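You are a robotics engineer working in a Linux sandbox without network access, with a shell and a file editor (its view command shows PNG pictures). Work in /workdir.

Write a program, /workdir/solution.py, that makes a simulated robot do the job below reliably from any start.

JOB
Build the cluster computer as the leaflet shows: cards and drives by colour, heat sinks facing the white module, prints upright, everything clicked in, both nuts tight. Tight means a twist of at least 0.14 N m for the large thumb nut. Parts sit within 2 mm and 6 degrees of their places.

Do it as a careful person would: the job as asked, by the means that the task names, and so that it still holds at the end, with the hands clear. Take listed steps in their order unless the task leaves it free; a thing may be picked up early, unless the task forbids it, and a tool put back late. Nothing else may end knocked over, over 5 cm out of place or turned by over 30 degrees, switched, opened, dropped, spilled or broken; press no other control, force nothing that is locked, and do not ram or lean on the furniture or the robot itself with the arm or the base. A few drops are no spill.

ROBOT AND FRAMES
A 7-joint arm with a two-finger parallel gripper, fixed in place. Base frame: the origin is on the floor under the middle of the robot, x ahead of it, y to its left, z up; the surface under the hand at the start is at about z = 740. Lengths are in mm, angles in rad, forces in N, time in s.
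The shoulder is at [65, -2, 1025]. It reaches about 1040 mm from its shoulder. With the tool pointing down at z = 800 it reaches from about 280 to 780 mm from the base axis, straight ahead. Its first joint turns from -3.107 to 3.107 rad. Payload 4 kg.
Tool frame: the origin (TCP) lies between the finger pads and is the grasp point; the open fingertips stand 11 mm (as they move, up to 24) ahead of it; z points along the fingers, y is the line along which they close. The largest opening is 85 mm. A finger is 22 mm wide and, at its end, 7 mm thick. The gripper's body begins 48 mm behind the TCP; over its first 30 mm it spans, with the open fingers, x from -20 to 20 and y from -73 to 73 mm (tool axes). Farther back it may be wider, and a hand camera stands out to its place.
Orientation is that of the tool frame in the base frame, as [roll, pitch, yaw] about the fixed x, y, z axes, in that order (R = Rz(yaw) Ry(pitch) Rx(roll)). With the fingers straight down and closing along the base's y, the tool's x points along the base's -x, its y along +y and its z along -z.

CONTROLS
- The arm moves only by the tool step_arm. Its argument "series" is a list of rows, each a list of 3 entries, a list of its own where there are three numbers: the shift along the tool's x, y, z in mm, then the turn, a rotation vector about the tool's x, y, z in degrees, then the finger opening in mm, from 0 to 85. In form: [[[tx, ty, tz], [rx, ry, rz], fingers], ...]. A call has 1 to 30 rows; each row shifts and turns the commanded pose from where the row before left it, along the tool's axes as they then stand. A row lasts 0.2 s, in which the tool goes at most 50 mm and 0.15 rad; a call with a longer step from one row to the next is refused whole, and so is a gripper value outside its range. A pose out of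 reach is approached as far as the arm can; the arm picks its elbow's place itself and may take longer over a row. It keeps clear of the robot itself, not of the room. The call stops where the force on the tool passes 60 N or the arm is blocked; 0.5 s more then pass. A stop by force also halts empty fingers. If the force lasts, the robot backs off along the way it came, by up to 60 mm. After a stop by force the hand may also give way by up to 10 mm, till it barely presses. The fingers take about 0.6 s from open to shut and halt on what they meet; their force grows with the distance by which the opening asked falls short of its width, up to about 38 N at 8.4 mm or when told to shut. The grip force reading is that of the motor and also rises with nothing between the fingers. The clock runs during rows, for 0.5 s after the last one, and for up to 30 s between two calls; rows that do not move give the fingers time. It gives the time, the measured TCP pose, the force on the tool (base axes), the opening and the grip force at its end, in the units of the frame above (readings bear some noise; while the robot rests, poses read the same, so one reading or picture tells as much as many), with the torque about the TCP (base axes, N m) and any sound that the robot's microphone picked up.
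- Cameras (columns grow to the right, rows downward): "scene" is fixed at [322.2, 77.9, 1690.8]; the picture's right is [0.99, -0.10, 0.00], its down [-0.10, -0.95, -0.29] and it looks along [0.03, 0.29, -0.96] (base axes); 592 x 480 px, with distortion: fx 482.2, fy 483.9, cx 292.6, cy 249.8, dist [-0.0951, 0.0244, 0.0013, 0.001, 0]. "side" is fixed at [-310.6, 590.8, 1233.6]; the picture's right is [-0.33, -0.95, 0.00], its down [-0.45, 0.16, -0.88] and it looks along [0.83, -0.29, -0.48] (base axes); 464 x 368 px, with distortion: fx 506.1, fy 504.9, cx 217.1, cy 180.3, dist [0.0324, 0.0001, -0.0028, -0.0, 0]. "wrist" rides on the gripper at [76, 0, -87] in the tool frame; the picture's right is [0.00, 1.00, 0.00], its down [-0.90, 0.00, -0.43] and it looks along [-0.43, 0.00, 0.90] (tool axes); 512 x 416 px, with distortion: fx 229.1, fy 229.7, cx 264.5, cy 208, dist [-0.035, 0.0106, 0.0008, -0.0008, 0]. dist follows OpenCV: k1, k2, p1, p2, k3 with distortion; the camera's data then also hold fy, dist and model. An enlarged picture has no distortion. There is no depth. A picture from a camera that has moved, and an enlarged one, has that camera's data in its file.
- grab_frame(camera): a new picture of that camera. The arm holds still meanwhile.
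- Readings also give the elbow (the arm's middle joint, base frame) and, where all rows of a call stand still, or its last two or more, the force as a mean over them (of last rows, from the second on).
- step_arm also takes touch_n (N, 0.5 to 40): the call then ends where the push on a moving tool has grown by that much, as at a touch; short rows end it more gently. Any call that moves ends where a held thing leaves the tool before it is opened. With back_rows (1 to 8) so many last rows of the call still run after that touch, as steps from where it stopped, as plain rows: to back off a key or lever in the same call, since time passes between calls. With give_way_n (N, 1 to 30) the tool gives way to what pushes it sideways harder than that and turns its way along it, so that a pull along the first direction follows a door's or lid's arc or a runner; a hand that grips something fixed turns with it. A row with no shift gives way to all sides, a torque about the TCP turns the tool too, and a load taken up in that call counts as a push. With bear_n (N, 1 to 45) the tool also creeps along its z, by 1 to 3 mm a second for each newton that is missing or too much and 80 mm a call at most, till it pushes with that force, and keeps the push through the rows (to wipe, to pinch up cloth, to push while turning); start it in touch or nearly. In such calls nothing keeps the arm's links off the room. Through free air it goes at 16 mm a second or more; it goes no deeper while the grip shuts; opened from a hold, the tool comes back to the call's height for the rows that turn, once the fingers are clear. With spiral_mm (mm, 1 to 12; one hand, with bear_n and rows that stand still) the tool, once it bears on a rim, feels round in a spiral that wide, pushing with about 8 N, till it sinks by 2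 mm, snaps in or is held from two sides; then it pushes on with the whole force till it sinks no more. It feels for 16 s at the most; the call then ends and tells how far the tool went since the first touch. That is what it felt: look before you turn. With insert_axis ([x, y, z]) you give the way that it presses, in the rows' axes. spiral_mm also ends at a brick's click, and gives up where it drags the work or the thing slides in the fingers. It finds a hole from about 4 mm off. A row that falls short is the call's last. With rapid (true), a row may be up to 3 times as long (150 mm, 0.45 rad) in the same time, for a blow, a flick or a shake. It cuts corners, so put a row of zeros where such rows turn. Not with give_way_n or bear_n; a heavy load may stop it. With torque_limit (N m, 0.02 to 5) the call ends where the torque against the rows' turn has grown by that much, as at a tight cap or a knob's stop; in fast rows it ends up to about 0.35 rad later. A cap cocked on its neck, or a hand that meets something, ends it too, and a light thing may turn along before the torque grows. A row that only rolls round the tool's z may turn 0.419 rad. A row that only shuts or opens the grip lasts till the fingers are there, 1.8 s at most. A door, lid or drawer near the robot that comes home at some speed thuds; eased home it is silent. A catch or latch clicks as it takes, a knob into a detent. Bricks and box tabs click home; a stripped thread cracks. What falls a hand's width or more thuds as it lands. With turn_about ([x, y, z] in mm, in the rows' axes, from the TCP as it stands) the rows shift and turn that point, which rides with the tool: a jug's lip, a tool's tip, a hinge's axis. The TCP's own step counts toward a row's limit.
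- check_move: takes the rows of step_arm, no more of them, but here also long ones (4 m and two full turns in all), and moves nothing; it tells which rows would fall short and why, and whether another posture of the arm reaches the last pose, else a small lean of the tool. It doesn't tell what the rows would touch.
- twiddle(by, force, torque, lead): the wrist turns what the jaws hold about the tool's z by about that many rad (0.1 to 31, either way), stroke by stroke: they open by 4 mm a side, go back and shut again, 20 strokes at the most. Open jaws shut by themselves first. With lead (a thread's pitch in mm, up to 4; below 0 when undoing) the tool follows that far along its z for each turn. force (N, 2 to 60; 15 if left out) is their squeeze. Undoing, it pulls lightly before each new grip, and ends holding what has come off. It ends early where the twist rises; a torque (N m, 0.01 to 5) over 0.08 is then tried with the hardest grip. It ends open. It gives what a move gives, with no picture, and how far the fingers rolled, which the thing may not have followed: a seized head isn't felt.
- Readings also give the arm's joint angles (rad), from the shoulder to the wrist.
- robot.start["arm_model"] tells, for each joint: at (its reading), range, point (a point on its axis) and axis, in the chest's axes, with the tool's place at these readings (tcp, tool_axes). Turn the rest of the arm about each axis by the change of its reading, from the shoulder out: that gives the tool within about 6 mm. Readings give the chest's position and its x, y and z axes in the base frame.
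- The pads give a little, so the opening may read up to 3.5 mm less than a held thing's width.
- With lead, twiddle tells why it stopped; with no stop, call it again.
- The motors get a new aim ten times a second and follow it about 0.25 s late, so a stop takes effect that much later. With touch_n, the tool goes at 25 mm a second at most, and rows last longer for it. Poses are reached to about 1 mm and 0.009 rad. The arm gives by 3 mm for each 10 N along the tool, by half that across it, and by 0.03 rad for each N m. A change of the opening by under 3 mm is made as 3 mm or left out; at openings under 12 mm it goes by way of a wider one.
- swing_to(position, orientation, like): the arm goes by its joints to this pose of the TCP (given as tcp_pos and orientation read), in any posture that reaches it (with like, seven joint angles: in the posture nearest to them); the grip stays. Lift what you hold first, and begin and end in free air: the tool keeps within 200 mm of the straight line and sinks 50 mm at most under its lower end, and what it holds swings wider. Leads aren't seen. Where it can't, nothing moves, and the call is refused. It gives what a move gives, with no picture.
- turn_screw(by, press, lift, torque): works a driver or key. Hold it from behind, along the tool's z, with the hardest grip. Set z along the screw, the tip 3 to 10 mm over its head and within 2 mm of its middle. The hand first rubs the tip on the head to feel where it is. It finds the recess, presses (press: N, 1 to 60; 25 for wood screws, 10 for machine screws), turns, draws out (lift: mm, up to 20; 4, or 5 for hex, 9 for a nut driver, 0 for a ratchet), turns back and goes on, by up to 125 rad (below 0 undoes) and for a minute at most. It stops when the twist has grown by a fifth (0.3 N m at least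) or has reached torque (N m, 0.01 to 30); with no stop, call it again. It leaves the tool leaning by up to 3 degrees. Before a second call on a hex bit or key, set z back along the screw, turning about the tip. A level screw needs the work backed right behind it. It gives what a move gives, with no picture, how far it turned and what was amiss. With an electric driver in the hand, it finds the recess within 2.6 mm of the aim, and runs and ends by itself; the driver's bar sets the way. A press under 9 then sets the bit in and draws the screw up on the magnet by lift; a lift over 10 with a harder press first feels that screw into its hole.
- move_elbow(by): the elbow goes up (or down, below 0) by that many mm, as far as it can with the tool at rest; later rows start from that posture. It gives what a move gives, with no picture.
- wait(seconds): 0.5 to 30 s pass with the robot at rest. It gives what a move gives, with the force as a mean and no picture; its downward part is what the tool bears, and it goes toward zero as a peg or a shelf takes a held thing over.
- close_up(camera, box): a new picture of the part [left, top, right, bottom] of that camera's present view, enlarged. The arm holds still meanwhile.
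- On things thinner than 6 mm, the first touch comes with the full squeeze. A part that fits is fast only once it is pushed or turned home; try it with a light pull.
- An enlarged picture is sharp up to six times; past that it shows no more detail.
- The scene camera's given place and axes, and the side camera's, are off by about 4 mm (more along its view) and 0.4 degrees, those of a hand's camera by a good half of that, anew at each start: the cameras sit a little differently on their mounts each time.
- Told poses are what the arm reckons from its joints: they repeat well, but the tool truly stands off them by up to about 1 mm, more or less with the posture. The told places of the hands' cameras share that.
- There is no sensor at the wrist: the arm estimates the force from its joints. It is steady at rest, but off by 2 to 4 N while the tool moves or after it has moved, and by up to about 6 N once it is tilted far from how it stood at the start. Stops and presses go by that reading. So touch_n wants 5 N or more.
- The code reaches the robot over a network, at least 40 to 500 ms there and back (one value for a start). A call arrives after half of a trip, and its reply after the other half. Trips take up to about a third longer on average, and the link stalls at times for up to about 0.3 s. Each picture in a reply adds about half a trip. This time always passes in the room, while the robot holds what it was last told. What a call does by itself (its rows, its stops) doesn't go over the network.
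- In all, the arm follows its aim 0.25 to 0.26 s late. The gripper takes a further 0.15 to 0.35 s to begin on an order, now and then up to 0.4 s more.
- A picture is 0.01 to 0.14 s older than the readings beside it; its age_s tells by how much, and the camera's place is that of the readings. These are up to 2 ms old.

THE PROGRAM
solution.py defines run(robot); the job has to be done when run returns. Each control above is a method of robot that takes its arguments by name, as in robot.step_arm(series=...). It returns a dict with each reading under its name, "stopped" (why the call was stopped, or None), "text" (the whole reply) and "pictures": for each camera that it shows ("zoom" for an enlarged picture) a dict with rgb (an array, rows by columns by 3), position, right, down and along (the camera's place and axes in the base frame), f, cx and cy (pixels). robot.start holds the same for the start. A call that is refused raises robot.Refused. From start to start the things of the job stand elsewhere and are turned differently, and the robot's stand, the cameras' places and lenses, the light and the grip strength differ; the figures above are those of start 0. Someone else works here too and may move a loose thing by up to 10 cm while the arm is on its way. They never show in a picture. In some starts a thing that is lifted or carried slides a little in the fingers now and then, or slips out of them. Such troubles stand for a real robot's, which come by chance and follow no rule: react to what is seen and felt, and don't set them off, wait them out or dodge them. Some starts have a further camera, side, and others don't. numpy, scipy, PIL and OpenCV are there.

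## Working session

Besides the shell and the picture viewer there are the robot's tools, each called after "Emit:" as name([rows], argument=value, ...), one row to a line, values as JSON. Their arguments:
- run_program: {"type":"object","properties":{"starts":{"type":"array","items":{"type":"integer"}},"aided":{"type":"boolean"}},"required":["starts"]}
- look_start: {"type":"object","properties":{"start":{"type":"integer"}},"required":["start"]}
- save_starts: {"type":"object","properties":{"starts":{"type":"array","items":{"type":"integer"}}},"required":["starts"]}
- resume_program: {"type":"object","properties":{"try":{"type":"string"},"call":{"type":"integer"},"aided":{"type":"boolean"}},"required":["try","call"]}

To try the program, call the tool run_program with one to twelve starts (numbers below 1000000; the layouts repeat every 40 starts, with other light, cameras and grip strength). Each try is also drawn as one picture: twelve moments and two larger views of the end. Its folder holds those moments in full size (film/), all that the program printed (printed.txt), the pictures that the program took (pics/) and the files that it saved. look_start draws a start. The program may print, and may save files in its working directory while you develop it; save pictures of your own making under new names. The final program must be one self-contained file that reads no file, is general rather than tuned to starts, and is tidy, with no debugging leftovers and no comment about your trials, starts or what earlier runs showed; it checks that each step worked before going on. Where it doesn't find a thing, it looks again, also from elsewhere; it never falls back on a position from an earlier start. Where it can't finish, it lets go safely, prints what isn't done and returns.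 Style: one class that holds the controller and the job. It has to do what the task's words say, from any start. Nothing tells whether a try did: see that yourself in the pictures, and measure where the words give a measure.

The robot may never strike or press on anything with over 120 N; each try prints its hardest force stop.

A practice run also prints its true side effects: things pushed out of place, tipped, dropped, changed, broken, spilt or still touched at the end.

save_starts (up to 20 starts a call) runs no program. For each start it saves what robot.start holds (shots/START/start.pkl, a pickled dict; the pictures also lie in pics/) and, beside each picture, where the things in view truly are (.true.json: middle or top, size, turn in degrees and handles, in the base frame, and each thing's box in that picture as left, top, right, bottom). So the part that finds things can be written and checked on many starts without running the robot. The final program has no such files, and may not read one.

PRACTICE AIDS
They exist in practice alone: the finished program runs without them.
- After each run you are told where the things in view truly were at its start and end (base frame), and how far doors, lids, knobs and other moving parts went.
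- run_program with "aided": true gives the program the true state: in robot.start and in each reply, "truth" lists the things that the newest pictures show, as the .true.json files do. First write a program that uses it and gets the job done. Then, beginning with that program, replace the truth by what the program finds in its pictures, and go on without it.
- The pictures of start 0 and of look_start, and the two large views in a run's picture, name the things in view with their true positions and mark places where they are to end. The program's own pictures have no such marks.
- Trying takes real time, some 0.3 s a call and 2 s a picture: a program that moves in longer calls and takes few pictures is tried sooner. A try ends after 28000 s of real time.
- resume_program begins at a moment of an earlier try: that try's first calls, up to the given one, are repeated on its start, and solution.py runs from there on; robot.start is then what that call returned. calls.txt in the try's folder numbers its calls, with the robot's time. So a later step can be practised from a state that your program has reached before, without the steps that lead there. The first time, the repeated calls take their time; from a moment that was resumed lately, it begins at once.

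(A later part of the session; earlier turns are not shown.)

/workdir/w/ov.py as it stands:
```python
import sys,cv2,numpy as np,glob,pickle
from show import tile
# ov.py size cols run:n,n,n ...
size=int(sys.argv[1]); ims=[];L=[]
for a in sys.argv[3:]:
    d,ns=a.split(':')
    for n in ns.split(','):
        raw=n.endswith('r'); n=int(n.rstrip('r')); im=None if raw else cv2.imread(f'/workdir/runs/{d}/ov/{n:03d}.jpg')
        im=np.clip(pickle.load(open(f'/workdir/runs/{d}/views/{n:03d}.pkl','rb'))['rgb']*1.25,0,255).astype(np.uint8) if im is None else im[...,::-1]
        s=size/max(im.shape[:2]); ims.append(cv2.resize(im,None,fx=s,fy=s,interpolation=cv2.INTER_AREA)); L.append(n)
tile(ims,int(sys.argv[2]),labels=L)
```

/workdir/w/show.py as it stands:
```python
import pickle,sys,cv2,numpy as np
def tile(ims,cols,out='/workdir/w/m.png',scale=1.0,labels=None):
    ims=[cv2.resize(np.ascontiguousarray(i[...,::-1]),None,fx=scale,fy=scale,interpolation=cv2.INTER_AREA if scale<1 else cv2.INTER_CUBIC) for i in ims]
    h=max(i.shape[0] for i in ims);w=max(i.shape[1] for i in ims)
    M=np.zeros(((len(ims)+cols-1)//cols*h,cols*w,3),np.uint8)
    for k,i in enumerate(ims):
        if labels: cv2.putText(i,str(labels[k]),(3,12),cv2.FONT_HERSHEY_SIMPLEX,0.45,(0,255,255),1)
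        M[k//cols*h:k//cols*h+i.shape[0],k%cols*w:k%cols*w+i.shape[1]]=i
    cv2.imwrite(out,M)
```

```bash
cd /workdir; cat > w/rec.sh <<'E'
#!/bin/bash
# the recovery story of a log, short
grep -E "=====|!!!|DROP |fallen pics|STAGE|straighten|Error|FLIPPED|plan .*" "$1" | awk '/=====/{h=$0; on=0; next} /!!!|DROP/{if(!on){print h}; on=1} on{print}' | sed -E "s/ +/ /g; s/\. / /g; s/\.\]/]/g; s/\.0,/,/g;s/\.0\]/]/g; s/\.0\)/)/g; s/ \| .* TRUE/ TRUE/; s/\), \(.*//; s/fallen pics//; s/ [0-9.]+s / /; s/gap [0-9.]+ //" | cut -c1-${2:-200}
E
bash w/rec.sh runs/028_start0/log.txt | tail -4; grep -A40 "plan 17 \[16.88" runs/028_start0/log.txt | cut -c1-200 | head -45; bash w/rec.sh runs/028_start5/log.txt | head -50
```

```text
  619-623 0.71 (0.71/0.95) [347 556 745] up [0.98 0.19 0 ] TRUE [([347, 555, 744], 90, 153
 plan 35 [19.96 0 17.5 ] cost 0.90 [ 1.09 562.59 764.81 0 -0.19 -0 ] along [-1 -0 0] STAGE [348 557 744] up [1 0 0] lean 0
  637-641 0.70 (0.70/0.95) [347 556 744] up [1 0.02 0.01] TRUE [([347, 555, 744], 90, 153
 plan 17 [16.88 0 38.23] cost 3.00 [ 1.53 684.88 761.52 -0.95 0.42 -2.01] along [-0.5 -0 -0.87] 
    plan 17 [16.88  0.   38.23] cost 3.00 gap 27 [  1.53 684.88 761.52  -0.95   0.42  -2.01] 5.0s along [-0.5  -0.   -0.87] 
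  #643 move [327.8 564.3 816.5 -29.   59.4] miss [-0.8  -0.22 -0.64  0.   -0.16 -0.15]  F [-2.4, -2.0, 0.4] gap 27.6 t=1531.8 
    confirm pic644 step [ 0.11 -0.46 -0.07 -0.15 -0.01  0.  ] sup 0.78 match 0.98 n 62 at [362.1 547.7 744.3 -87.   89.4]
  #645 move [328.2 564.9 761.6 -28.6  59.2] miss [ 1.51  0.29  0.03  0.02 -0.03 -0.01] {'touch_n': 8.0} F [-2.9, -1.6, 1.6] gap 27.6 t=1534.7 
    confirm pic646 step [ 0.08 -0.07  0.   -0.24 -0.06  0.01] sup 0.78 match 0.96 n 61 at [362.1 547.6 744.4 -89.1  89.4]
  #647 move [328.5 564.  762.7 -28.5  59.1] miss [-0.02 -0.43 -0.48 -0.09  0.18 -0.03]  F [-3.0, -2.8, 1.8] gap 17.2 t=1536.0 
  #648 move [328.4 564.6 783.  -28.4  59.3] miss [-1.   -0.07  1.06  0.12 -0.17  0.03]  F [-2.4, -3.3, -0.6] gap 17.2 t=1537.0 
  #649 move [407.6 369.9 897.5 -37.   30.3] miss [ 0.48  0.15 -0.32  0.23 -0.01  0.05]  F [0.1, -0.9, 0.6] gap 17.2 t=1541.0 
    feel pic650 sup 0.62 wide 0.68 n 28 in hand [ 0.89 -0.16 -0.22 -0.   -0.4   0.03] 
    fit[sight] pic650 step [ 0.16  0.41 -0.16 -0.01  0.02  0.12] sup 0.74 n 366 at [404.  373.2 739.9 -36.8   0. ]
    sight miss [ 0.49 -0.66 30.59  0.16 -0.08 -0.25]
  #651 move [407.9 370.4 884.9 -36.9  30.4] miss [0.38 0.31 0.56 0.24 0.11 0.21]  F [-0.3, -0.2, 1.7] gap 17.2 t=1542.1 
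  #652 move [407.8 370.3 877.9 -37.1  30.3] miss [-0.21  0.01  0.37 -0.06 -0.   -0.1 ] {'touch_n': 8.0} F [-1.6, 0.1, 0.8] gap 17.2 t=1542.9 
    feel pic653 sup 0.74 wide 0.77 n 34 in hand [ 1.02 -0.18 -0.07  0.01 -0.44  0.02] 
    fit[sight] pic653 step [ 0.29  0.35 -0.07 -0.   -0.01  0.01] sup 0.79 n 176 at [404.2 373.1 740.  -36.9   0. ]
    sight miss [-0.61 -0.26 10.81  0.06 -0.13 -0.16]
  #654 move [408.  370.4 877.8 -37.   30.3] miss [ 0.38 -0.34 -0.08  0.02 -0.01 -0.02] {'touch_n': 8.0} F [-2.3, 0.1, 0.2] gap 17.2 t=1544.0 
    feel pic655 sup 0.73 wide 0.78 n 33 in hand [ 1.09 -0.18 -0.05  0.   -0.43  0.03] 
    fit[sight] pic655 step [ 0.2   0.01 -0.04 -0.01 -0.01  0.02] sup 0.79 n 168 at [404.2 373.  740.  -36.9   0. ]
    sight miss [ 0.18  0.39 11.09  0.07 -0.14 -0.15]
  #656 says stopped in row 3: touch
  #656 move [408.4 370.4 857.9 -37.   30.3] miss [ -7.88  -0.25 -13.03   0.03  -0.32  -0.2 ] {'touch_n': 8.0} F [-1.0, -0.5, 3.1] gap 17.2 t=1545.5 STOP
    feel pic657 sup 0.73 wide 0.75 n 32 in hand [ 1.05 -0.17 -0.03  0.01 -0.49  0.02] 
    fit[sight] pic657 step [-0.06  0.21 -0.01 -0.   -0.01 -0.  ] sup 0.77 n 154 at [404.2 373.2 740.1 -36.9   0. ]
    sight miss [-0.05  0.62  6.6   0.21  0.09 -0.04]
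  #658 says heard: snap
  #658 move [408.4 370.9 858.3 -36.8  30.6] miss [-3.38  0.12 -8.29  0.06 -0.65 -0.14] {'touch_n': 17} F [-1.7, -2.4, 17.3] gap 17.2 t=1547.9 STOP
  #659 move [409.4 370.  867.1 -36.7  31.2] miss [ 0.03  0.22 -0.02  0.    0.    0.  ]  F [-1.6, -1.0, 0.6] gap 22.8 t=1549.5 
  #660 move [409.1 369.5 912.1 -36.7  31.2] miss [ 3.13  0.66  8.98 -0.11  0.75  0.09]  F [-0.5, -0.8, 1.8] gap 22.8 t=1550.7 STOP
  #661 move [409.1 369.5 912.1 -36.7  31.2] miss [ 0.26 -0.59  0.2   0.09  0.    0.05]  F [-1.2, 0.8, 1.3] gap 22.8 t=1551.5 
    fit[height_in_seat] pic662 step [-0.04  0.08  0.32 -0.14 -0.01 -0.02] sup 0.76 n 52 at [393.8 381.  829.4 -36.9   0.1]
    height in seat 0.3 clicked True
== saved 17 at call 662 t=1551.5 real 2073 cpu 579 joints [0.96, 0.846, 0.843, 1.412, -0.986, 1.609, -0.614]
===== 17 green drive
  #663 move [409.2 369.9 969.  -36.7  31.2] miss [-0.16  0.08 -0.65  0.11  0.11  0.  ]  F [-0.6, 0.2, 1.0] gap 22.8 t=1552.6 
  #664 swing_to {'position': [409.35, 369.75, 969.64], 'orientation': [-3.13, 0.54, -0.64], 'like': [0.52, 0.4, 0.0, 1.4, 0.0, 1.3, -1.16]} [409.2, 370.2, 969.3] F [-0.8, -0.3, -0.4] T [-0.04, -0.01, 
  #665 move [558.4 277.3 963.2 -65.    0. ] miss [ 0.07  0.16 -0.97  0.02  0.11  0.16]  F [-1.7, -0.8, 0.9] gap 22.8 t=1558.7 
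  #668 move [572.2 324.6 963.2  32.4   0. ] miss [-0.67  0.38  1.03  0.03  0.23  0.05]  F [-1.3, 0.0, 0.9] gap 22.8 t=1562.5 
  #671 move [523.5 332.3 963.2 129.8   0. ] miss [ 0.05 -0.25 -0.47  0.21 -0.23 -0.35]  F [-0.3, -2.3, -0.4] gap 22.8 t=1566.3 
    fallen pics 666-673 9s 0.68 (0.68/0.40) [545. 307. 763.] up [ 0.01 -0.01  1.  ] | 0.43 (0.43/0.66) [428. 377. 837.] up [0.67 0.59 0.45] | 0.42 (0.52/0.28) [405. 360. 817.] up [-0.7   0.42 -0.57] T
  #674 move [548.8 279.3 906.2 -82.3   0. ] miss [ 0.28 -0.53  1.08 -0.03 -0.29  0.35]  F [0.1, -0.9, 0.8] gap 22.8 t=1582.9 
===== 7 yellow card
DROP yellow card row 3
!!! #118 yellow card: DROPPED
  122-129 0.64 (0.64/0.95) [270 490 758] up [-1 0.02 -0.09] TRUE [([270, 490, 758], 97, 177)]
  131-135 0.58 (0.58/0.99) [270 490 758] up [-0.99 0 -0.11] TRUE [([270, 490, 758], 97, 177)]
  138-142 0.59 (0.59/0.99) [269 490 758] up [-1 -0 -0.1] TRUE [([270, 490, 758], 97, 177)]
  145-149 0.59 (0.59/1.00) [269 490 759] up [-0.99 -0 -0.11] TRUE [([270, 490, 758], 97, 177)]
  152-156 0.69 (0.69/0.97) [269 490 759] up [-0.99 -0 -0.12] TRUE [([270, 490, 758], 97, 177)]
 plan 64 [-11.89 0 26.12] cost 1.10 [ 1.26 517.23 774.25 -0.13 -0.03 1.83] along [ 0.97 -0 0.26] STAGE [ 64 450 748] up [-1 0 0] lean 15
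  189-193 0.58 (0.58/0.92) [ 63 451 749] up [-0.99 -0.01 -0.1 ] TRUE [([63, 451, 748], 96, -1
 plan 44 [-18.89 0 72.41] cost 2.00 [ 2.02 499.25 766.51 -0.57 0.27 1.11] along [ 0.87 -0 -0.5 ] 
 straighten from [ 0.87 -0 -0.49] [-19.09 0.22 72.13]
 straightened to [-0.02 -0 -1 ] [-7.41 0.3 82.48]
!!! #223 yellow card: it would not go into its seat
 fins pic226 side 1.0 ripple 0.000 FLIPPED
!!! #242 yellow card: it did not stay in its seat
  250-257 0.59 (0.59/0.94) [352 374 803] up [-0.91 0.03 -0.41] TRUE [([352, 373, 791], 98, -59)]
  259-263 0.58 (0.58/0.95) [352 373 791] up [-0.99 0.06 -0.11] TRUE [([352, 373, 791], 98, -59)]
  265-269 0.61 (0.61/0.99) [352 373 791] up [-0.99 0.06 -0.1 ] TRUE [([352, 373, 791], 98, -59)]
  272-276 0.60 (0.60/0.99) [352 373 791] up [-0.99 0.06 -0.1 ] TRUE [([352, 373, 791], 98, -59)]
  279-283 0.59 (0.59/0.94) [352 373 791] up [-0.99 0.06 -0.1 ] TRUE [([352, 373, 791], 98, -59)]
!!! #283 yellow card: the hand has no room to take it
  287-294 0.60 (0.60/0.97) [352 373 791] up [-1 0.06 -0.08] TRUE [([352, 373, 791], 98, -59)]
  296-300 0.57 (0.57/0.96) [352 373 791] up [-0.99 0.06 -0.1 ] TRUE [([352, 373, 791], 98, -59)]
  302-306 0.59 (0.59/0.99) [352 373 791] up [-0.99 0.05 -0.1 ] TRUE [([352, 373, 791], 98, -59)]
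  309-313 0.59 (0.59/0.99) [352 373 791] up [-0.99 0.06 -0.09] TRUE [([352, 373, 791], 98, -59)]
  316-320 0.58 (0.58/0.95) [352 373 791] up [-0.99 0.06 -0.1 ] TRUE [([352, 373, 791], 98, -59)]
!!! #320 yellow card: the hand has no room to take it
  324-331 0.61 (0.61/0.96) [352 373 790] up [-0.99 0.07 -0.07] TRUE [([352, 373, 791], 98, -59)]
  333-337 0.57 (0.57/0.96) [352 373 791] up [-0.99 0.06 -0.11] TRUE [([352, 373, 791], 98, -59)]
  340-344 0.59 (0.59/0.99) [352 373 794] up [-0.98 0.06 -0.18] TRUE [([352, 373, 791], 98, -59)]
  346-350 0.58 (0.58/0.99) [352 373 791] up [-0.99 0.05 -0.1 ] TRUE [([352, 373, 791], 98, -59)]
  353-357 0.60 (0.60/0.96) [352 373 791] up [-0.99 0.06 -0.1 ] TRUE [([352, 373, 791], 98, -59)]
!!! #357 yellow card: the hand has no room to take it
  361-368 0.59 (0.59/0.96) [352 373 790] up [-0.99 0.07 -0.08] TRUE [([352, 373, 791], 98, -59)]
  370-374 0.58 (0.58/0.95) [352 373 791] up [-0.99 0.06 -0.11] TRUE [([352, 373, 791], 98, -59)]
  376-380 0.58 (0.58/0.98) [352 373 791] up [-0.99 0.05 -0.1 ] TRUE [([352, 373, 791], 98, -59)]
  383-387 0.59 (0.59/0.99) [352 373 791] up [-0.99 0.05 -0.09] TRUE [([352, 373, 791], 98, -59)]
  390-394 0.58 (0.58/0.98) [352 373 791] up [-0.99 0.06 -0.1 ] TRUE [([352, 373, 791], 98, -59)]
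!!! #394 yellow card: the hand has no room to take it
  400-407 0.60 (0.60/0.97) [352 373 790] up [-0.99 0.07 -0.08] TRUE [([352, 373, 791], 98, -59)]
  409-413 0.58 (0.58/0.95) [352 373 791] up [-0.99 0.06 -0.11] TRUE [([352, 373, 791], 98, -59)]
  415-419 0.61 (0.61/0.98) [352 373 791] up [-0.99 0.05 -0.1 ] TRUE [([352, 373, 791], 98, -59)]
  422-426 0.57 (0.57/0.99) [352 373 791] up [-0.99 0.05 -0.1 ] TRUE [([352, 373, 791], 98, -59)]
  429-433 0.60 (0.60/0.97) [352 373 791] up [-0.99 0.06 -0.1 ] TRUE [([352, 373, 791], 98, -59)]
!!! #433 yellow card: the hand has no room to take it
  437-444 0.58 (0.58/0.96) [352 373 791] up [-0.99 0.07 -0.08] TRUE [([352, 373, 791], 98, -59)]
  446-450 0.57 (0.57/0.95) [352 373 791] up [-0.99 0.06 -0.1 ] TRUE [([352, 373, 791], 98, -59)]
  453-457 0.59 (0.59/0.97) [352 373 791] up [-0.99 0.06 -0.11] TRUE [([352, 373, 791], 98, -59)]
  460-464 0.56 (0.56/0.99) [352 373 791] up [-0.99 0.05 -0.1 ] TRUE [([352, 373, 791], 98, -59)]
```

```bash
cd /workdir; awk '/plan 44 \[-18.89/{on=1} on{print} /did not stay/{exit}' runs/028_start5/log.txt | sed -E 's/ +/ /g; s/\. / /g' | cut -c1-170; cd w; python3 ov.py 400 4 028_start5:196,198,203,208,213,215,218,220
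```

```text
 plan 44 [-18.89 0 72.41] cost 2.00 gap 54.0 [ 2.02 499.25 766.51 -0.57 0.27 1.11] 8.1s along [ 0.87 -0 -0.5 ] 
 #194 move [ 27 450.6 821.5 178.6 35.9] miss [-0.04 -0.72 0.6 0.18 -0.27 -0.17] F [-0.8, -1.1, 0.0] gap 53.7 t=431.0 
 confirm pic195 step [ 0.49 -0.43 -0.47 -0.05 0.12 0.37] sup 0.70 match 0.96 n 153 at [101.5 450.7 754.8 2.6 83.9]
 #196 move [ 27.6 451.8 765.9 178.8 36.1] miss [ 0.05 -0.32 -0.33 0.07 -0.04 0.03] {'touch_n': 8.0} F [0.5, 0.0, 1.7] gap 53.7 t=434.1 
 confirm pic197 step [-0.26 0.23 -0.09 0.15 0.53 0.23] sup 0.69 match 0.45 n 124 at [101.6 450.5 755 0.3 83.4]
 #198 move [ 27.2 451.3 765.1 178.9 36 ] miss [-0.9 0.8 -1.09 0.05 -0.1 0.07] F [0.8, -0.7, 3.8] gap 43.9 t=435.8 
 #199 move [ 27.3 452 785.5 178.8 36.1] miss [-0.21 0.1 0.9 0 0.11 0 ] F [-0.1, 0.8, -0.4] gap 43.9 t=436.8 
 #200 move [ 28 452.1 885.6 178.8 36 ] miss [-0.21 -0.7 -0.78 -0.03 0.06 -0.05] F [0.0, -0.4, 0.0] gap 43.9 t=438.0 
 feel pic201 sup 0.67 wide 0.67 n 89 in hand [-0.34 -0.22 -0.03 -0.03 0.83 0.13] 
 fins pic201 side -1.0 ripple 0.013 
 straighten from [ 0.87 -0 -0.49] [-19.09 0.22 72.13]
 #202 move [ 44.7 450.7 841.1 -0.3 60.8] miss [-1.35 -0.28 -0.07 0.04 0.08 -0.19] F [-0.2, -2.7, 0.5] gap 43.9 t=446.0 
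 feel pic203 sup 0.68 wide 0.70 n 96 in hand [-0.11 -0.37 -0.26 -0.11 0.14 0.16] 
 #204 move [ 44.7 450.8 821.5 -0.3 60.1] miss [ 0.34 -0.03 -0.01 0.24 0.31 0.18] {'touch_n': 8.0} F [-0.1, -1.6, 1.2] gap 43.9 t=447.7 
 #205 says stopped in row 6: touch
 #205 move [ 44.8 450.8 802.8 -0.7 60.4] miss [ 9.33 -0.37 -5.64 -0.11 -0 -0 ] {'touch_n': 8.0} F [0.0, -0.8, 2.2] gap 43.9 t=449.5 STOP
 #206 move [ 57.9 451.1 823.3 -0.1 0.4] miss [ 0.27 -0.04 0.3 0.05 -0.31 0.03] F [-0.8, -0.9, -1.2] gap 43.9 t=452.9 
 #207 move [ 58.1 451.1 848 -0.2 0.7] miss [-0 0.5 -0.5 -0 0.06 -0 ] F [-1.1, 0.3, -0.7] gap 43.9 t=453.7 
 feel pic208 sup 0.29 wide 0.36 n 54 in hand [ 14.46 -0.3 4.9 -0.23 -61.16 0.11] 
 straightened to [-0.02 -0 -1 ] [-7.41 0.3 82.48]
 #209 move [326.5 401.9 942.5 -48.5 1.2] miss [ 0.48 -0.04 0.13 0.04 0.46 -0.17] F [-2.0, 1.2, 0.5] gap 43.9 t=456.9 
 feel pic210 sup 0.28 wide 0.40 n 49 in hand [ 14.9 -0.25 6.2 -0.16 -60.05 0.14] 
 fit[sight] pic210 step [ 0.22 -0.61 -0.08 0.02 0.01 -0.13] sup 0.59 n 405 at [339.5 385.9 739.9 -48.4 0 ]
 sight miss [-2.37 0.38 99.66 -0.12 0.73 0.28]
 #211 move [327.2 400.6 942.2 -48.5 0.1] miss [-0.32 -0.06 -0.53 0.1 0.05 0.29] F [-2.1, 0.9, 1.2] gap 43.9 t=458.1 
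 feel pic212 sup 0.29 wide 0.44 n 84 in hand [ 12.05 -0.73 2.37 -2.14 -51.82 -0.97] SLID
 fit[sight] pic212 step [-0.31 -0.17 -0.03 -0.01 0.02 -0.01] sup 0.58 n 414 at [339.3 386.3 740 -48.3 0 ]
 sight miss [ -7.37 2.93 100.1 2.21 8.21 -0.19]
 #213 move [324.1 404.5 917.2 -48.4 8.5] miss [ 0.32 -0.32 -0.37 0.08 -0.07 -0.1 ] F [0.1, 0.9, 0.4] gap 43.9 t=459.7 
 #214 says stopped in row 4: touch
 #214 move [324.1 404.4 866.2 -48.3 8.4] miss [ 0.69 0.31 -18.28 0.43 -0.39 -0.24] {'touch_n': 8.0} F [-1.2, 1.5, 1.4] gap 43.9 t=462.2 STOP
 #215 move [323.3 406.2 892.3 -48.1 7.9] miss [ 1.5 1.08 0.33 -0.47 0.38 0.52] F [-0.9, -1.3, -0.3] gap 43.9 t=463.0 
 feel pic216 sup 0.42 wide 0.48 n 78 in hand [ 11.88 -0.67 2.39 -1.98 -51.87 -1.05] 
 fit[sight] pic216 step [ 0.18 0.37 -0.11 -0.02 0.03 0.06] sup 0.58 n 256 at [339.9 386.3 739.9 -48.3 0 ]
 sight miss [-1.12 -0.85 50.41 -0.03 0.07 -0.36]
 #217 says stopped in row 2: touch
 #217 move [324.7 404.6 865.9 -48.6 8.3] miss [ 0.76 0.47 -18.05 0.45 -0.23 -0.21] {'touch_n': 8.0} F [-1.4, 2.3, 0.8] gap 43.9 t=465.0 STOP
 #218 move [323.9 406.2 891.9 -48.4 8 ] miss [ 1.99 0.97 0.4 -0.28 0.4 -0.04] F [-1.5, 1.0, -0.6] gap 43.9 t=465.8 
 feel pic219 sup 0.44 wide 0.46 n 82 in hand [ 11.85 -0.57 2.53 -2.14 -52.3 -1.18] 
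 fit[sight] pic219 step [ 0.26 -0.2 -0.13 -0.03 0.03 -0 ] sup 0.58 n 242 at [339.7 385.9 739.9 -48.3 0 ]
 sight miss [ 0.47 0.09 50.1 0.23 -0.38 -0.1 ]
 #220 says stopped in row 5: touch
 #220 move [324.2 404 858.8 -48.3 8.3] miss [ 1.46 -1.14 -24.61 0.38 -0.37 -0.21] {'touch_n': 8.0} F [-1.4, 2.2, 1.1] gap 43.9 t=467.8 STOP
 feel pic221 sup 0.43 wide 0.48 n 81 in hand [ 11.85 -0.71 2.49 -2.03 -52.01 -1.05] 
 fit[sight] pic221 step [ 0.18 -0.11 -0.12 -0.03 0.03 0.04] sup 0.57 n 253 at [339.7 385.9 739.9 -48.3 0 ]
 sight miss [-2.6 1.97 41.69 0.38 0.31 0.15]
 #222 says the tool went since the first touch: [-4.0, 3.9, -5.2] | stopped in row 5: it sank and bears again, or is held from two sides; the commanded pose is now the me
 #222 move [324.1 406.7 883.6 -48.1 7.9] miss [-5.81 0.08 4.61 0.69 -1.34 0.26] {'bear_n': 10, 'spiral_mm': 3.0} F [-1.4, 1.1, 2.8] gap 43.9 t=473.1 STOP
 feel pic223 sup 0.46 wide 0.47 n 86 in hand [ 11.79 -0.71 2.49 -2.13 -51.77 -1.11] 
 fit[sight] pic223 step [-0.05 -0.2 -0.03 0.02 0.02 0 ] sup 0.58 n 242 at [339.5 385.9 740 -48.3 0 ]
 sight miss [-10.3 2.93 36.01 1.17 2.04 0.01]
!!! #223 yellow card: it would not go into its seat
== saved c223 at call 223 t=473.1 real 651 cpu 155 joints [0.96, 0.634, -0.169, 1.559, 0.229, 1.026, -2.07]
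 #224 move [320.7 410.9 909.2 -48.4 6.3] miss [0.35 0.26 0.3 0.01 0.13 0.05] F [-1.2, 0.6, 0.2] gap 43.9 t=474.5 
 #225 move [320.7 410.5 942.1 -48.4 6.4] miss [-0.45 -0.68 -0.15 -0 0 -0 ] F [-0.5, 0.9, -0.8] gap 43.9 t=475.4 
 feel pic226 sup 0.41 wide 0.58 n 46 in hand [ 9.5 -0.83 -3.04 -1.82 -32.41 -1.28] SLID
 fins pic226 side 1.0 ripple 0.000 FLIPPED
 #227 move [341.5 382.6 942.2 132.5 27.7] miss [-0.24 0.49 -0.31 -0.04 -0.07 -0.02] F [-2.2, 1.5, -0.1] gap 43.9 t=482.3 
 feel pic228 sup 0.39 wide 0.47 n 61 in hand [ 26.36 0.79 31.95 138.7 3.8 -113.07] SLID
 fit[sight] pic228 step [ 0.28 0.72 0.07 0 0.01 -0.1 ] sup 0.41 n 328 at [340.3 386.2 740.1 -48.4 0 ]
 sight miss [ 14.33 -0.93 99.11 -0.51 -14 -0.24]
 #229 move [345.3 378.9 939.3 133.3 41.7] miss [-0.41 -0.6 -0.77 -0.3 -0.11 0.03] F [-3.1, 2.2, -0.2] gap 43.9 t=484.4 
 feel pic230 sup 0.52 wide 0.56 n 69 in hand [ 26.58 0.83 31.86 138.58 3.71 -113.26] 
 fit[sight] pic230 step [ 0.05 0.38 -0.05 0.01 0.03 -0.03] sup 0.44 n 270 at [340.3 386.3 740 -48.4 0 ]
 sight miss [ 0.2 -0.32 99.75 0.26 0.14 -0.21]
 #231 move [345.6 379 914.7 133.2 41.6] miss [-0.26 -0.03 0.61 0.24 -0.28 -0.03] F [-2.1, 1.5, 2.1] gap 43.9 t=485.7 
 #232 move [345.6 379.5 864.1 133.3 41.3] miss [ 0.38 0.5 -0.32 0 0 -0 ] {'touch_n': 8.0} F [-2.2, 1.5, 2.0] gap 43.9 t=488.3 
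 feel pic233 sup 0.47 wide 0.58 n 53 in hand [ 30.89 1.02 27.64 127.29 3.48 -125.57] SLID
 fit[sight] pic233 step [ 0.17 0.08 0.01 0.01 -0.02 0.08] sup 0.45 n 259 at [340.3 386.1 740 -48.3 0 ]
 sight miss [-14.55 0.37 24.04 -0.02 10.57 0.52]
 #234 move [344.5 379.9 869.9 132.6 30.9] miss [-0.16 0.45 -0.55 0.12 -0.15 0.02] {'touch_n': 8.0} F [-1.7, 1.0, -0.1] gap 43.9 t=489.8 
 feel pic235 sup 0.49 wide 0.53 n 47 in hand [ 30.82 0.96 27.75 127.36 3.49 -125.52] 
 fit[sight] pic235 step [ 0.29 0.23 0.05 -0.03 -0.03 0.05] sup 0.45 n 258 at [340.6 386.1 740.1 -48.3 0 ]
 sight miss [-0.33 -0.09 24.54 -0.13 0.03 0.03]
 #236 says stopped in row 6: touch
 #236 move [344.8 380.2 837.3 132.6 30.9] miss [ 8.49 0.85 -14.42 -0.33 -0.09 -0.31] {'touch_n': 8.0} F [-2.4, 0.8, 0.1] gap 43.9 t=492.1 STOP
 feel pic237 sup 0.46 wide 0.48 n 42 in hand [ 30.93 0.99 27.88 127.54 3.49 -125.35] 
 fit[sight] pic237 step [-0.15 0.16 -0.06 -0.03 -0 0.04] sup 0.43 n 215 at [340.4 386.3 740 -48.3 0 ]
 sight miss [-0.19 0.57 8.32 0.37 -0.14 0.02]
 #238 says stopped in row 9: touch
 #238 move [344.6 380.3 837.8 132.9 31 ] miss [ 9.09 1 -8.29 -0.62 -0.3 -0.7 ] {'touch_n': 21} F [-1.3, 0.1, 2.3] gap 43.9 t=495.2 STOP
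 feel pic239 sup 0.40 wide 0.50 n 37 in hand [ 32.38 0.99 27.41 123.36 3.05 -129.68] SLID
 fit[sight] pic239 step [ 0.56 0.09 -0.06 -0.01 0.04 0.07] sup 0.38 n 180 at [340.9 385.9 739.9 -48.2 0 ]
 sight miss [-10.4 2.6 3.84 1.55 3.47 0.28]
 #240 move [342.4 383.3 849.5 133.7 30.9] miss [-0.8 -0.01 0.75 0.01 -0.11 -0.01] F [-1.4, 1.3, 1.5] gap 50.3 t=496.8 
 #241 move [340.4 381.2 893.4 133.7 30.8] miss [-0.17 0.36 -1 -0.09 0.06 -0.04] F [-2.6, 0.4, 0.9] gap 50.3 t=497.9 
 fit[height_in_seat] pic242 step [ 0.3 -0.19 0.29 0.67 0.83 0.16] sup 0.22 n 34 at [327.3 404.7 764.6 -47.7 4.9]
!!! #242 yellow card: it did not stay in its seat[ WARN:0@0.016] global loadsave.cpp:275 findDecoder imread_('/workdir/runs/028_start5/ov/196.jpg'): can't open/read file: check file path/integrity
Traceback (most recent call last):
  File "/workdir/w/ov.py", line 9, in <module>
    im=np.clip(pickle.load(open(f'/workdir/runs/{d}/views/{n:03d}.pkl','rb'))['rgb']*1.25,0,255).astype(np.uint8) if im is None else im[...,::-1]
                           ~~~~^^^^^^^^^^^^^^^^^^^^^^^^^^^^^^^^^^^^^^^^^^^^^
FileNotFoundError: [Errno 2] No such file or directory: '/workdir/runs/028_start5/views/196.pkl'
```

```bash
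cd /workdir/w; python3 ov.py 380 4 028_start5:195,197,201,203,208,210,216,226 2>/dev/null
```

```text
(no output)
```

View /workdir/w/m.png

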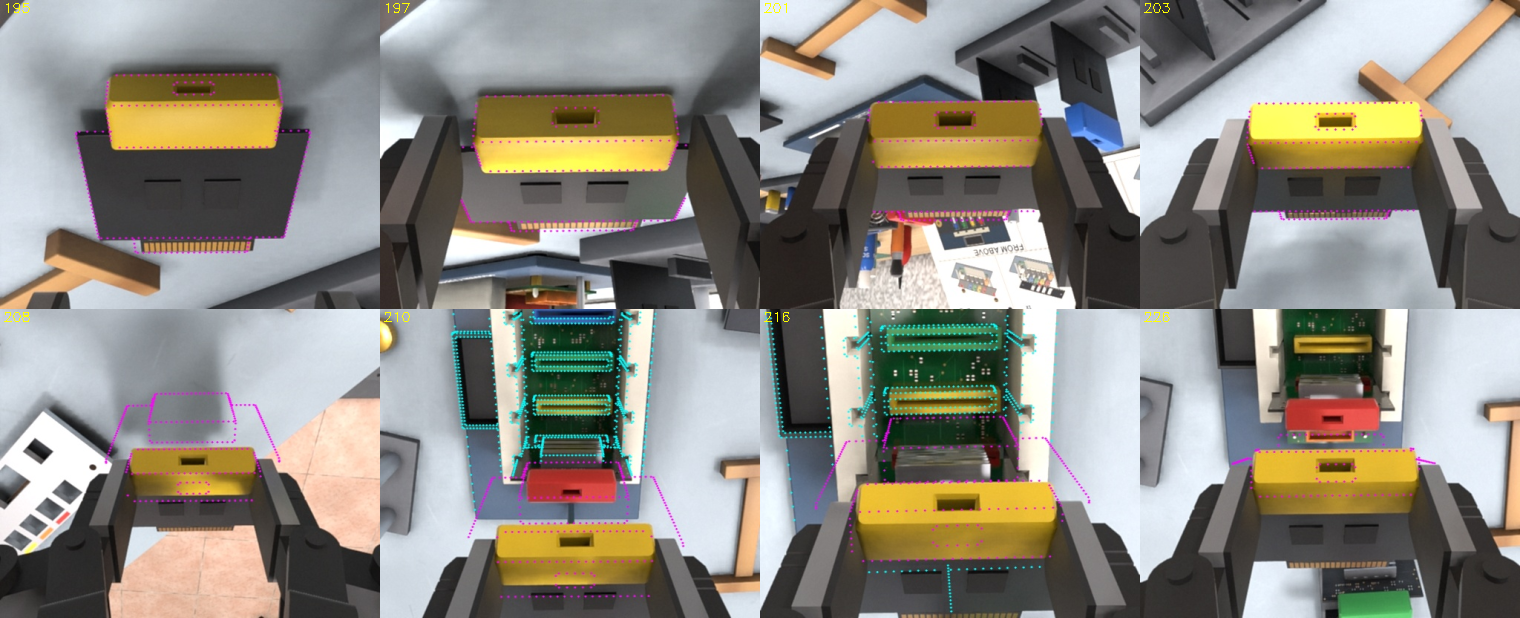

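```bash
cd /workdir; bash w/rec.sh runs/028_start14/log.txt 150 | awk '/^ +[0-9]+-[0-9]+ /{k=$0; sub(/.*TRUE/,"",k); n++; if(n>2 && k==last) next; last=k} /!!!|=====/{n=0} {print}' | head -120
```

```text
===== 8 green card
DROP green card row 0
!!! #153 green card: DROPPED
  157-164 0.72 (0.72/0.97) [134 617 783] up [-0 -0.01 1 ] TRUE [([133, 618, 782], 0, -44)]
  166-170 0.66 (0.66/0.85) [134 617 782] up [ 0 -0 1] TRUE [([133, 618, 782], 0, -44)]
 plan 44 [-0 -0 83.31] cost 0.00 [ 1.45 623.51 827.64 0 0 0.91] along [ 0 0 -1] 
===== 15 red drive
DROP red drive row 2
!!! #240 red drive: DROPPED
  244-251 0.72 (0.72/0.92) [387 386 744] up [ 1 0.07 -0.04] TRUE [([387, 387, 744], 90, -46)]
  253-257 0.68 (0.68/0.95) [388 386 745] up [0.99 0.15 0.01] TRUE [([387, 387, 744], 90, -46)]
!!! #275 red drive: the hand has no room to take it
  279-286 0.76 (0.76/0.97) [388 386 746] up [ 0.98 -0.14 -0.12] TRUE [([387, 387, 744], 90, -46)]
  288-292 0.67 (0.67/0.95) [388 386 745] up [-0.98 -0.2 -0.02] TRUE [([387, 387, 744], 90, -46)]
!!! #305 red drive: the hand has no room to take it
  310-317 0.74 (0.74/0.96) [387 386 745] up [-1 -0.01 -0.05] TRUE [([387, 387, 744], 90, -46)]
  319-323 0.69 (0.69/0.95) [388 386 746] up [1 0.06 0 ] TRUE [([387, 387, 744], 90, -46)]
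 plan 17 [21.13 -0 21 ] cost 0.40 [ 0.89 488.56 766.99 -0.02 -0.06 -1.95] along [-1 0 0] STAGE [ -9 593 744] up [1 0 0] lean 0
  339-343 0.71 (0.71/0.95) [ -8 592 745] up [ 0.99 -0.16 0.05] TRUE [([-9, 592, 744], 90, -173
 plan 35 [19.96 -0 17.5 ] cost 0.90 [ 1.72 542.6 765 -0.06 -0.16 -0.03] along [-1 0 0] STAGE [ -9 593 744] up [1 0 0] lean 0
  357-361 0.72 (0.72/0.95) [ -9 592 745] up [ 0.99 -0.13 0 ] TRUE [([-10, 592, 744], 90, -173
 plan 35 [19.96 -0 17.5 ] cost 0.90 [ 1.69 553.43 765.28 -0 -0.13 -0 ] along [-1 0 0] STAGE [ -9 593 744] up [1 0 0] lean 0
  376-380 0.70 (0.70/0.95) [-10 592 746] up [ 0.99 -0.14 0.01] TRUE [([-10, 593, 744], 90, -174
 plan 35 [19.96 -0 17.5 ] cost 0.90 [ 1.7 551.46 765.29 -0.02 -0.14 -0.02] along [-1 0 0] STAGE [ -9 593 744] up [1 0 0] lean 0
  394-398 0.69 (0.69/0.94) [-10 592 745] up [ 0.98 -0.18 0.03] TRUE [([-10, 593, 744], 90, -175
 plan 35 [19.96 -0 17.5 ] cost 0.90 [ 1.71 537.64 764.88 -0.04 -0.18 -0.05] along [-1 0 0] STAGE [ -9 593 744] up [1 0 0] lean 0
  412-416 0.71 (0.71/0.95) [ -9 592 746] up [ 0.99 -0.17 0.01] TRUE [([-10, 593, 744], 90, -173
 plan 35 [19.96 -0 17.5 ] cost 0.90 [ 1.69 541.01 765.4 -0.01 -0.17 0 ] along [-1 0 0] STAGE [ -9 593 744] up [1 0 0] lean 0
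  430-434 0.71 (0.71/0.95) [-10 593 745] up [-0.99 0.16 0.02] TRUE [([-11, 593, 744], 90, -173
 plan 35 [-19.96 0 17.5 ] cost 0.90 [ 1.7 542.92 764.96 -0.03 -0.16 -0.01] along [ 1 -0 -0] STAGE [ -9 593 744] up [-1 0 0] lean 0
  448-452 0.65 (0.65/0.96) [-11 593 746] up [-0.95 0.32 -0.01] TRUE [([-11, 593, 744], 90, 97
 plan 35 [-19.96 -0 17.5 ] cost 0.90 [ 1.86 604.19 764.6 -0.32 0.05 1.39] along [ 1 0 -0] STAGE [ -9 593 744] up [-1 0 0] lean 0
  466-470 0.68 (0.68/0.93) [ -9 591 745] up [-0.99 -0.12 0.01] TRUE [([-10, 592, 744], 90, 6
 plan 35 [-19.96 -0 17.5 ] cost 0.90 [ 1.68 555.28 764.98 0.01 -0.12 0.01] along [ 1 0 -0] STAGE [ -9 593 744] up [-1 0 0] lean 0
 plan 35 [19.96 0 17.5 ] cost 0.90 [ 1.68 541.79 765.01 0.01 -0.16 -0.01] along [-1 -0 0] STAGE [ -9 593 744] up [1 0 0] lean 0
 plan 35 [-19.96 -0 17.5 ] cost 0.90 [ 1.65 547.18 764.71 0.06 -0.15 0.03] along [ 1 0 -0] STAGE [ -9 593 744] up [-1 0 0] lean 0
  520-524 0.69 (0.69/0.95) [-10 593 745] up [-0.98 -0.18 0 ] TRUE [([-11, 593, 744], 90, 6
 plan 35 [-19.96 -0 17.5 ] cost 0.90 [ 1.69 538.91 764.92 0 -0.18 -0.02] along [ 1 0 -0] STAGE [ -9 593 744] up [-1 0 0] lean 0
  538-542 0.69 (0.69/0.94) [ -9 591 746] up [-0.99 -0.16 0.01] TRUE [([-11, 592, 744], 90, 5
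 plan 35 [-19.96 -0 17.5 ] cost 0.90 [ 1.68 542.53 765.38 0.01 -0.16 -0.04] along [ 1 0 -0] STAGE [ -9 593 744] up [-1 0 0] lean 0
  556-560 0.70 (0.70/0.95) [ -9 592 746] up [-0.99 -0.17 0.01] TRUE [([-10, 592, 744], 90, 6
 plan 35 [-19.96 -0 17.5 ] cost 0.90 [ 1.68 540.88 765.31 0 -0.17 -0.02] along [ 1 0 -0] STAGE [ -9 593 744] up [-1 0 0] lean 0
  574-578 0.70 (0.70/0.94) [ -9 592 745] up [-0.98 -0.18 -0.01] TRUE [([-10, 593, 744], 90, 6
 plan 35 [-19.96 -0 17.5 ] cost 0.90 [ 1.69 537.68 765.05 -0.01 -0.18 -0.02] along [ 1 0 -0] STAGE [ -9 593 744] up [-1 0 0] lean 0
  592-596 0.71 (0.71/0.95) [ -9 592 745] up [-0.98 -0.18 -0 ] TRUE [([-10, 593, 744], 90, 7
 plan 35 [-19.96 -0 17.5 ] cost 0.90 [ 1.69 536.55 765.09 -0 -0.18 -0 ] along [ 1 0 -0] STAGE [ -9 593 744] up [-1 0 0] lean 0
  610-614 0.71 (0.71/0.94) [ -9 593 746] up [0.99 0.17 0.01] TRUE [([-11, 594, 744], 90, 8
 plan 35 [19.96 0 17.5 ] cost 0.90 [ 1.68 542.5 765.23 0.01 -0.17 0.02] along [-1 -0 0] STAGE [ -9 593 744] up [1 0 0] lean 0
!!! #626 GAVE UP the red drive could not be built in
===== 16 yellow drive
DROP yellow drive row 0
!!! #635 yellow drive: DROPPED
  639-646 0.68 (0.68/0.96) [506 348 742] up [ 1 0.07 -0.03] TRUE [([506, 349, 744], 90, 55)]
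  648-652 0.69 (0.69/0.95) [506 349 745] up [-1 -0.08 0.02] TRUE [([506, 349, 744], 90, 55)]
 plan 17 [-21.13 0 21 ] cost 0.40 [ 0.71 570.43 766.21 -0.08 0 -0.31] along [ 1 -0 -0] STAGE [191 473 744] up [-1 0 0] lean 0
!!! #673 yellow drive: the fingers met something beside it
 plan 35 [-19.96 -0 17.5 ] cost 0.90 [ 0.71 567.12 765.03 -0.08 0 -1.86] along [ 1 0 -0] STAGE [191 473 744] up [-1 0 0] lean 0
  689-693 0.75 (0.75/0.95) [191 473 745] up [0.99 0.14 0.02] TRUE [([190, 474, 744], 90, -15
 plan 35 [19.96 0 17.5 ] cost 0.90 [ 1.28 445.56 764.63 0.03 -0.14 0.02] along [-1 -0 0] STAGE [191 473 744] up [1 0 0] lean 0
  707-711 0.75 (0.75/0.95) [191 472 745] up [-0.99 -0.16 0.01] TRUE [([190, 473, 744], 90, -15
 plan 35 [-19.96 -0 17.5 ] cost 0.90 [ 1.3 438.53 765.02 0.01 -0.16 0 ] along [ 1 0 -0] STAGE [191 473 744] up [-1 0 0] lean 0
  725-729 0.75 (0.75/0.95) [191 472 745] up [-0.99 -0.17 0.03] TRUE [([190, 472, 744], 90, -15
 plan 35 [-19.96 -0 17.5 ] cost 0.90 [ 1.28 433.85 765.14 0.03 -0.17 0.02] along [ 1 0 -0] STAGE [191 473 744] up [-1 0 0] lean 0
  743-747 0.76 (0.76/0.95) [190 471 745] up [0.99 0.15 0.01] TRUE [([190, 472, 744], 90, -16
 plan 35 [19.96 0 17.5 ] cost 0.90 [ 1.29 438.76 764.91 0.01 -0.15 0 ] along [-1 -0 0] STAGE [191 473 744] up [1 0 0] lean 0
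  761-765 0.75 (0.75/0.94) [191 472 745] up [-0.99 -0.16 0.03] TRUE [([190, 473, 744], 90, -16
 plan 35 [-19.96 -0 17.5 ] cost 0.90 [ 1.28 436.89 764.87 0.04 -0.16 0.01] along [ 1 0 -0] STAGE [191 473 744] up [-1 0 0] lean 0
  779-783 0.75 (0.75/0.95) [191 472 745] up [0.99 0.13 0.02] TRUE [([190, 473, 744], 90, -15
 plan 35 [19.96 0 17.5 ] cost 0.90 [ 1.29 447.36 764.91 0.02 -0.13 0.01] along [-1 -0 0] STAGE [191 473 744] up [1 0 0] lean 0
  797-801 0.75 (0.75/0.95) [190 472 745] up [0.98 0.17 0.02] TRUE [([190, 473, 744], 90, -16
 plan 35 [19.96 0 17.5 ] cost 0.90 [ 1.29 432.79 764.88 0.02 -0.17 -0 ] along [-1 -0 0] STAGE [191 473 744] up [1 0 0] lean 0
 plan 35 [-19.96 -0 17.5 ] cost 0.90 [ 1.29 436.93 764.94 0.02 -0.16 -0.01] along [ 1 0 -0] STAGE [191 473 744] up [-1 0 0] lean 0
  833-837 0.76 (0.76/0.95) [191 473 745] up [-0.99 -0.16 0.02] TRUE [([190, 474, 744], 90, -16
 plan 35 [-19.96 -0 17.5 ] cost 0.90 [ 1.28 438.08 764.98 0.02 -0.16 -0 ] along [ 1 0 -0] STAGE [191 473 744] up [-1 0 0] lean 0
  851-855 0.75 (0.75/0.94) [190 471 745] up [-0.99 -0.17 0.02] TRUE [([190, 472, 744], 90, -16
 plan 35 [-19.96 -0 17.5 ] cost 0.90 [ 1.29 434.45 764.81 0.02 -0.17 -0 ] along [ 1 0 -0] STAGE [191 473 744] up [-1 0 0] lean 0
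  869-873 0.75 (0.75/0.95) [190 471 745] up [-0.99 -0.12 0.04] TRUE [([189, 472, 744], 90, -14
 plan 35 [-19.96 -0 17.5 ] cost 0.90 [ 1.27 449.05 765 0.05 -0.12 0.05] along [ 1 0 -0] STAGE [191 473 744] up [-1 0 0] lean 0
  887-891 0.74 (0.74/0.95) [190 471 745] up [-0.98 -0.18 0.06] TRUE [([189, 471, 744], 90, -16
 plan 35 [-20.46 -7 17.5 ] cost 1.50 [ 1.26 437.42 766.35 0.06 -0.17 0.03] along [ 1 0 -0] STAGE [191 473 744] up [-1 0 0] lean 0
  905-909 0.71 (0.71/0.95) [191 472 746] up [0.98 0.19 0.02] TRUE [([190, 473, 744], 90, -16
 plan 35 [19.96 0 17.5 ] cost 0.90 [ 1.29 427.71 765.14 0.02 -0.19 -0.02] along [-1 -0 0] STAGE [191 473 744] up [1 0 0] lean 0
  923-927 0.76 (0.76/0.95) [191 471 745] up [-0.99 -0.15 0.02] TRUE [([190, 472, 744], 90, -15
 plan 35 [-19.96 -0 17.5 ] cost 0.90 [ 1.28 439.74 764.74 0.02 -0.15 0.01] along [ 1 0 -0] STAGE [191 473 744] up [-1 0 0] lean 0
  941-945 0.74 (0.74/0.95) [191 472 745] up [0.99 0.13 0 ] TRUE [([190, 473, 744], 90, -15
 plan 35 [19.96 0 17.5 ] cost 0.90 [ 1.3 448.17 765.05 -0 -0.13 -0.01] along [-1 -0 0] STAGE [191 473 744] up [1 0 0] lean 0
  959-963 0.76 (0.76/0.95) [191 472 745] up [-0.99 -0.15 0.02] TRUE [([190, 473, 744], 90, -16
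 plan 35 [-19.96 -0 17.5 ] cost 0.90 [ 1.29 440 764.64 0.02 -0.15 -0 ] along [ 1 0 -0] STAGE [191 473 744] up [-1 0 0] lean 0
  977-981 0.76 (0.76/0.94) [190 473 745] up [0.99 0.16 0.02] TRUE [([189, 473, 744], 90, -15
 plan 35 [19.96 0 17.5 ] cost 0.90 [ 1.29 438.68 764.61 0.02 -0.16 0.02] along [-1 -0 0] STAGE [191 473 744] up [1 0 0] lean 0
!!! #993 GAVE UP the yellow drive could not be built in
===== 17 green drive
DROP green drive row 2
!!! #1002 green drive: DROPPED
  1006-1013 0.62 (0.62/0.60) [425 479 748] up [-0.78 0.62 0.1 ] TRUE [([422, 480, 748], 90, -38)]
  1015-1019 0.41 (0.41/0.57) [425 483 748] up [ 1 -0.02 -0.01] TRUE [([422, 480, 748], 90, -38)]
!!! #1043 green drive: the hand has no room to take it
  1049-1056 0.76 (0.76/0.96) [422 479 749] up [ 0.06 -1 0.04] TRUE [([422, 480, 748], 90, -38)]
  1059-1063 0.72 (0.72/0.96) [422 480 749] up [-0.04 1 0.01] TRUE [([422, 480, 748], 90, -38)]
!!! #1063 green drive: the hand has no room to take it
  1067-1074 0.67 (0.67/0.58) [424 478 755] up [-0.62 -0.78 0.02] TRUE [([422, 480, 748], 90, -38)]
  1076-1080 0.48 (0.48/0.82) [424 478 752] up [-0.47 0.87 -0.11] TRUE [([422, 480, 748], 90, -38)]
 plan 35 [-19.96 -0 17.5 ] cost 0.90 [ 0.82 700.49 846.9 0.34 0.48 0.17] along [ 1 0 -0] STAGE [135 421 744] up [-1 0 0] lean 0
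!!! #1088 green drive: it is not where it was seen
  1092-1099 0.66 (0.66/0.82) [424 478 751] up [-0.54 0.83 -0.1 ] TRUE [([422, 480, 748], 90, -38)]
  1101-1105 0.49 (0.49/0.79) [425 478 752] up [-0.47 0.88 -0.08] TRUE [([422, 480, 748], 90, -38)]
 plan 35 [-19.96 0 17.5 ] cost 0.90 [ 0.79 366.36 852.94 0.4 -0.6 -0.05] along [ 1 -0 -0] STAGE [387 397 744] up [-1 0 0] lean 0
!!! #1116 green drive: the fingers did not close on it squarely
 plan 35 [-19.96 0 17.5 ] cost 0.90 [ 0.91 348.71 853.25 0.19 -0.7 -0.38] along [ 1 -0 -0] STAGE [387 397 744] up [-1 0 0] lean 0
!!! #1123 green drive: the fingers did not close on it squarely
  1127-1134 0.59 (0.59/0.65) [288 526 806] up [-0.95 0.31 -0.03] TRUE [([422, 480, 748], 90, -38)]
  1136-1140 0.53 (0.53/0.46) [291 530 815] up [-0.99 0.06 -0.13] TRUE [([422, 480, 748], 90, -38)]
!!! #1147 green drive: the hand has no room to take it
  1151-1158 0.67 (0.67/0.60) [423 480 746] up [-0.93 0.36 -0.02] TRUE [([422, 480, 748], 90, -38)]
  1160-1164 0.42 (0.42/0.64) [424 480 747] up [ 0.7 -0.71 0.02] TRUE [([422, 480, 748], 90, -38)]
 plan 35 [19.73 -0.41 17.5 ] cost 1.10 [ 0.81 643.14 842.98 0.37 0.28 0.1 ] along [-0.97 -0.26 0 ] STAGE [135 421 744] up [1 0 0] lean 15
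!!! #1179 green drive: it is not where it was seen
  1183-1190 0.58 (0.58/0.69) [424 479 748] up [-0.85 0.49 0.2 ] TRUE [([422, 480, 748], 90, -38)]
  1192-1196 0.44 (0.44/0.65) [426 481 754] up [-0.68 0.71 -0.16] TRUE [([422, 480, 748], 90, -38)]
 plan 17 [-20.89 0 32.06] cost 2.00 [ 1.19 410.46 840.46 -0.27 -0.48 0.94] along [ 0.87 -0 -0.5 ] 
```

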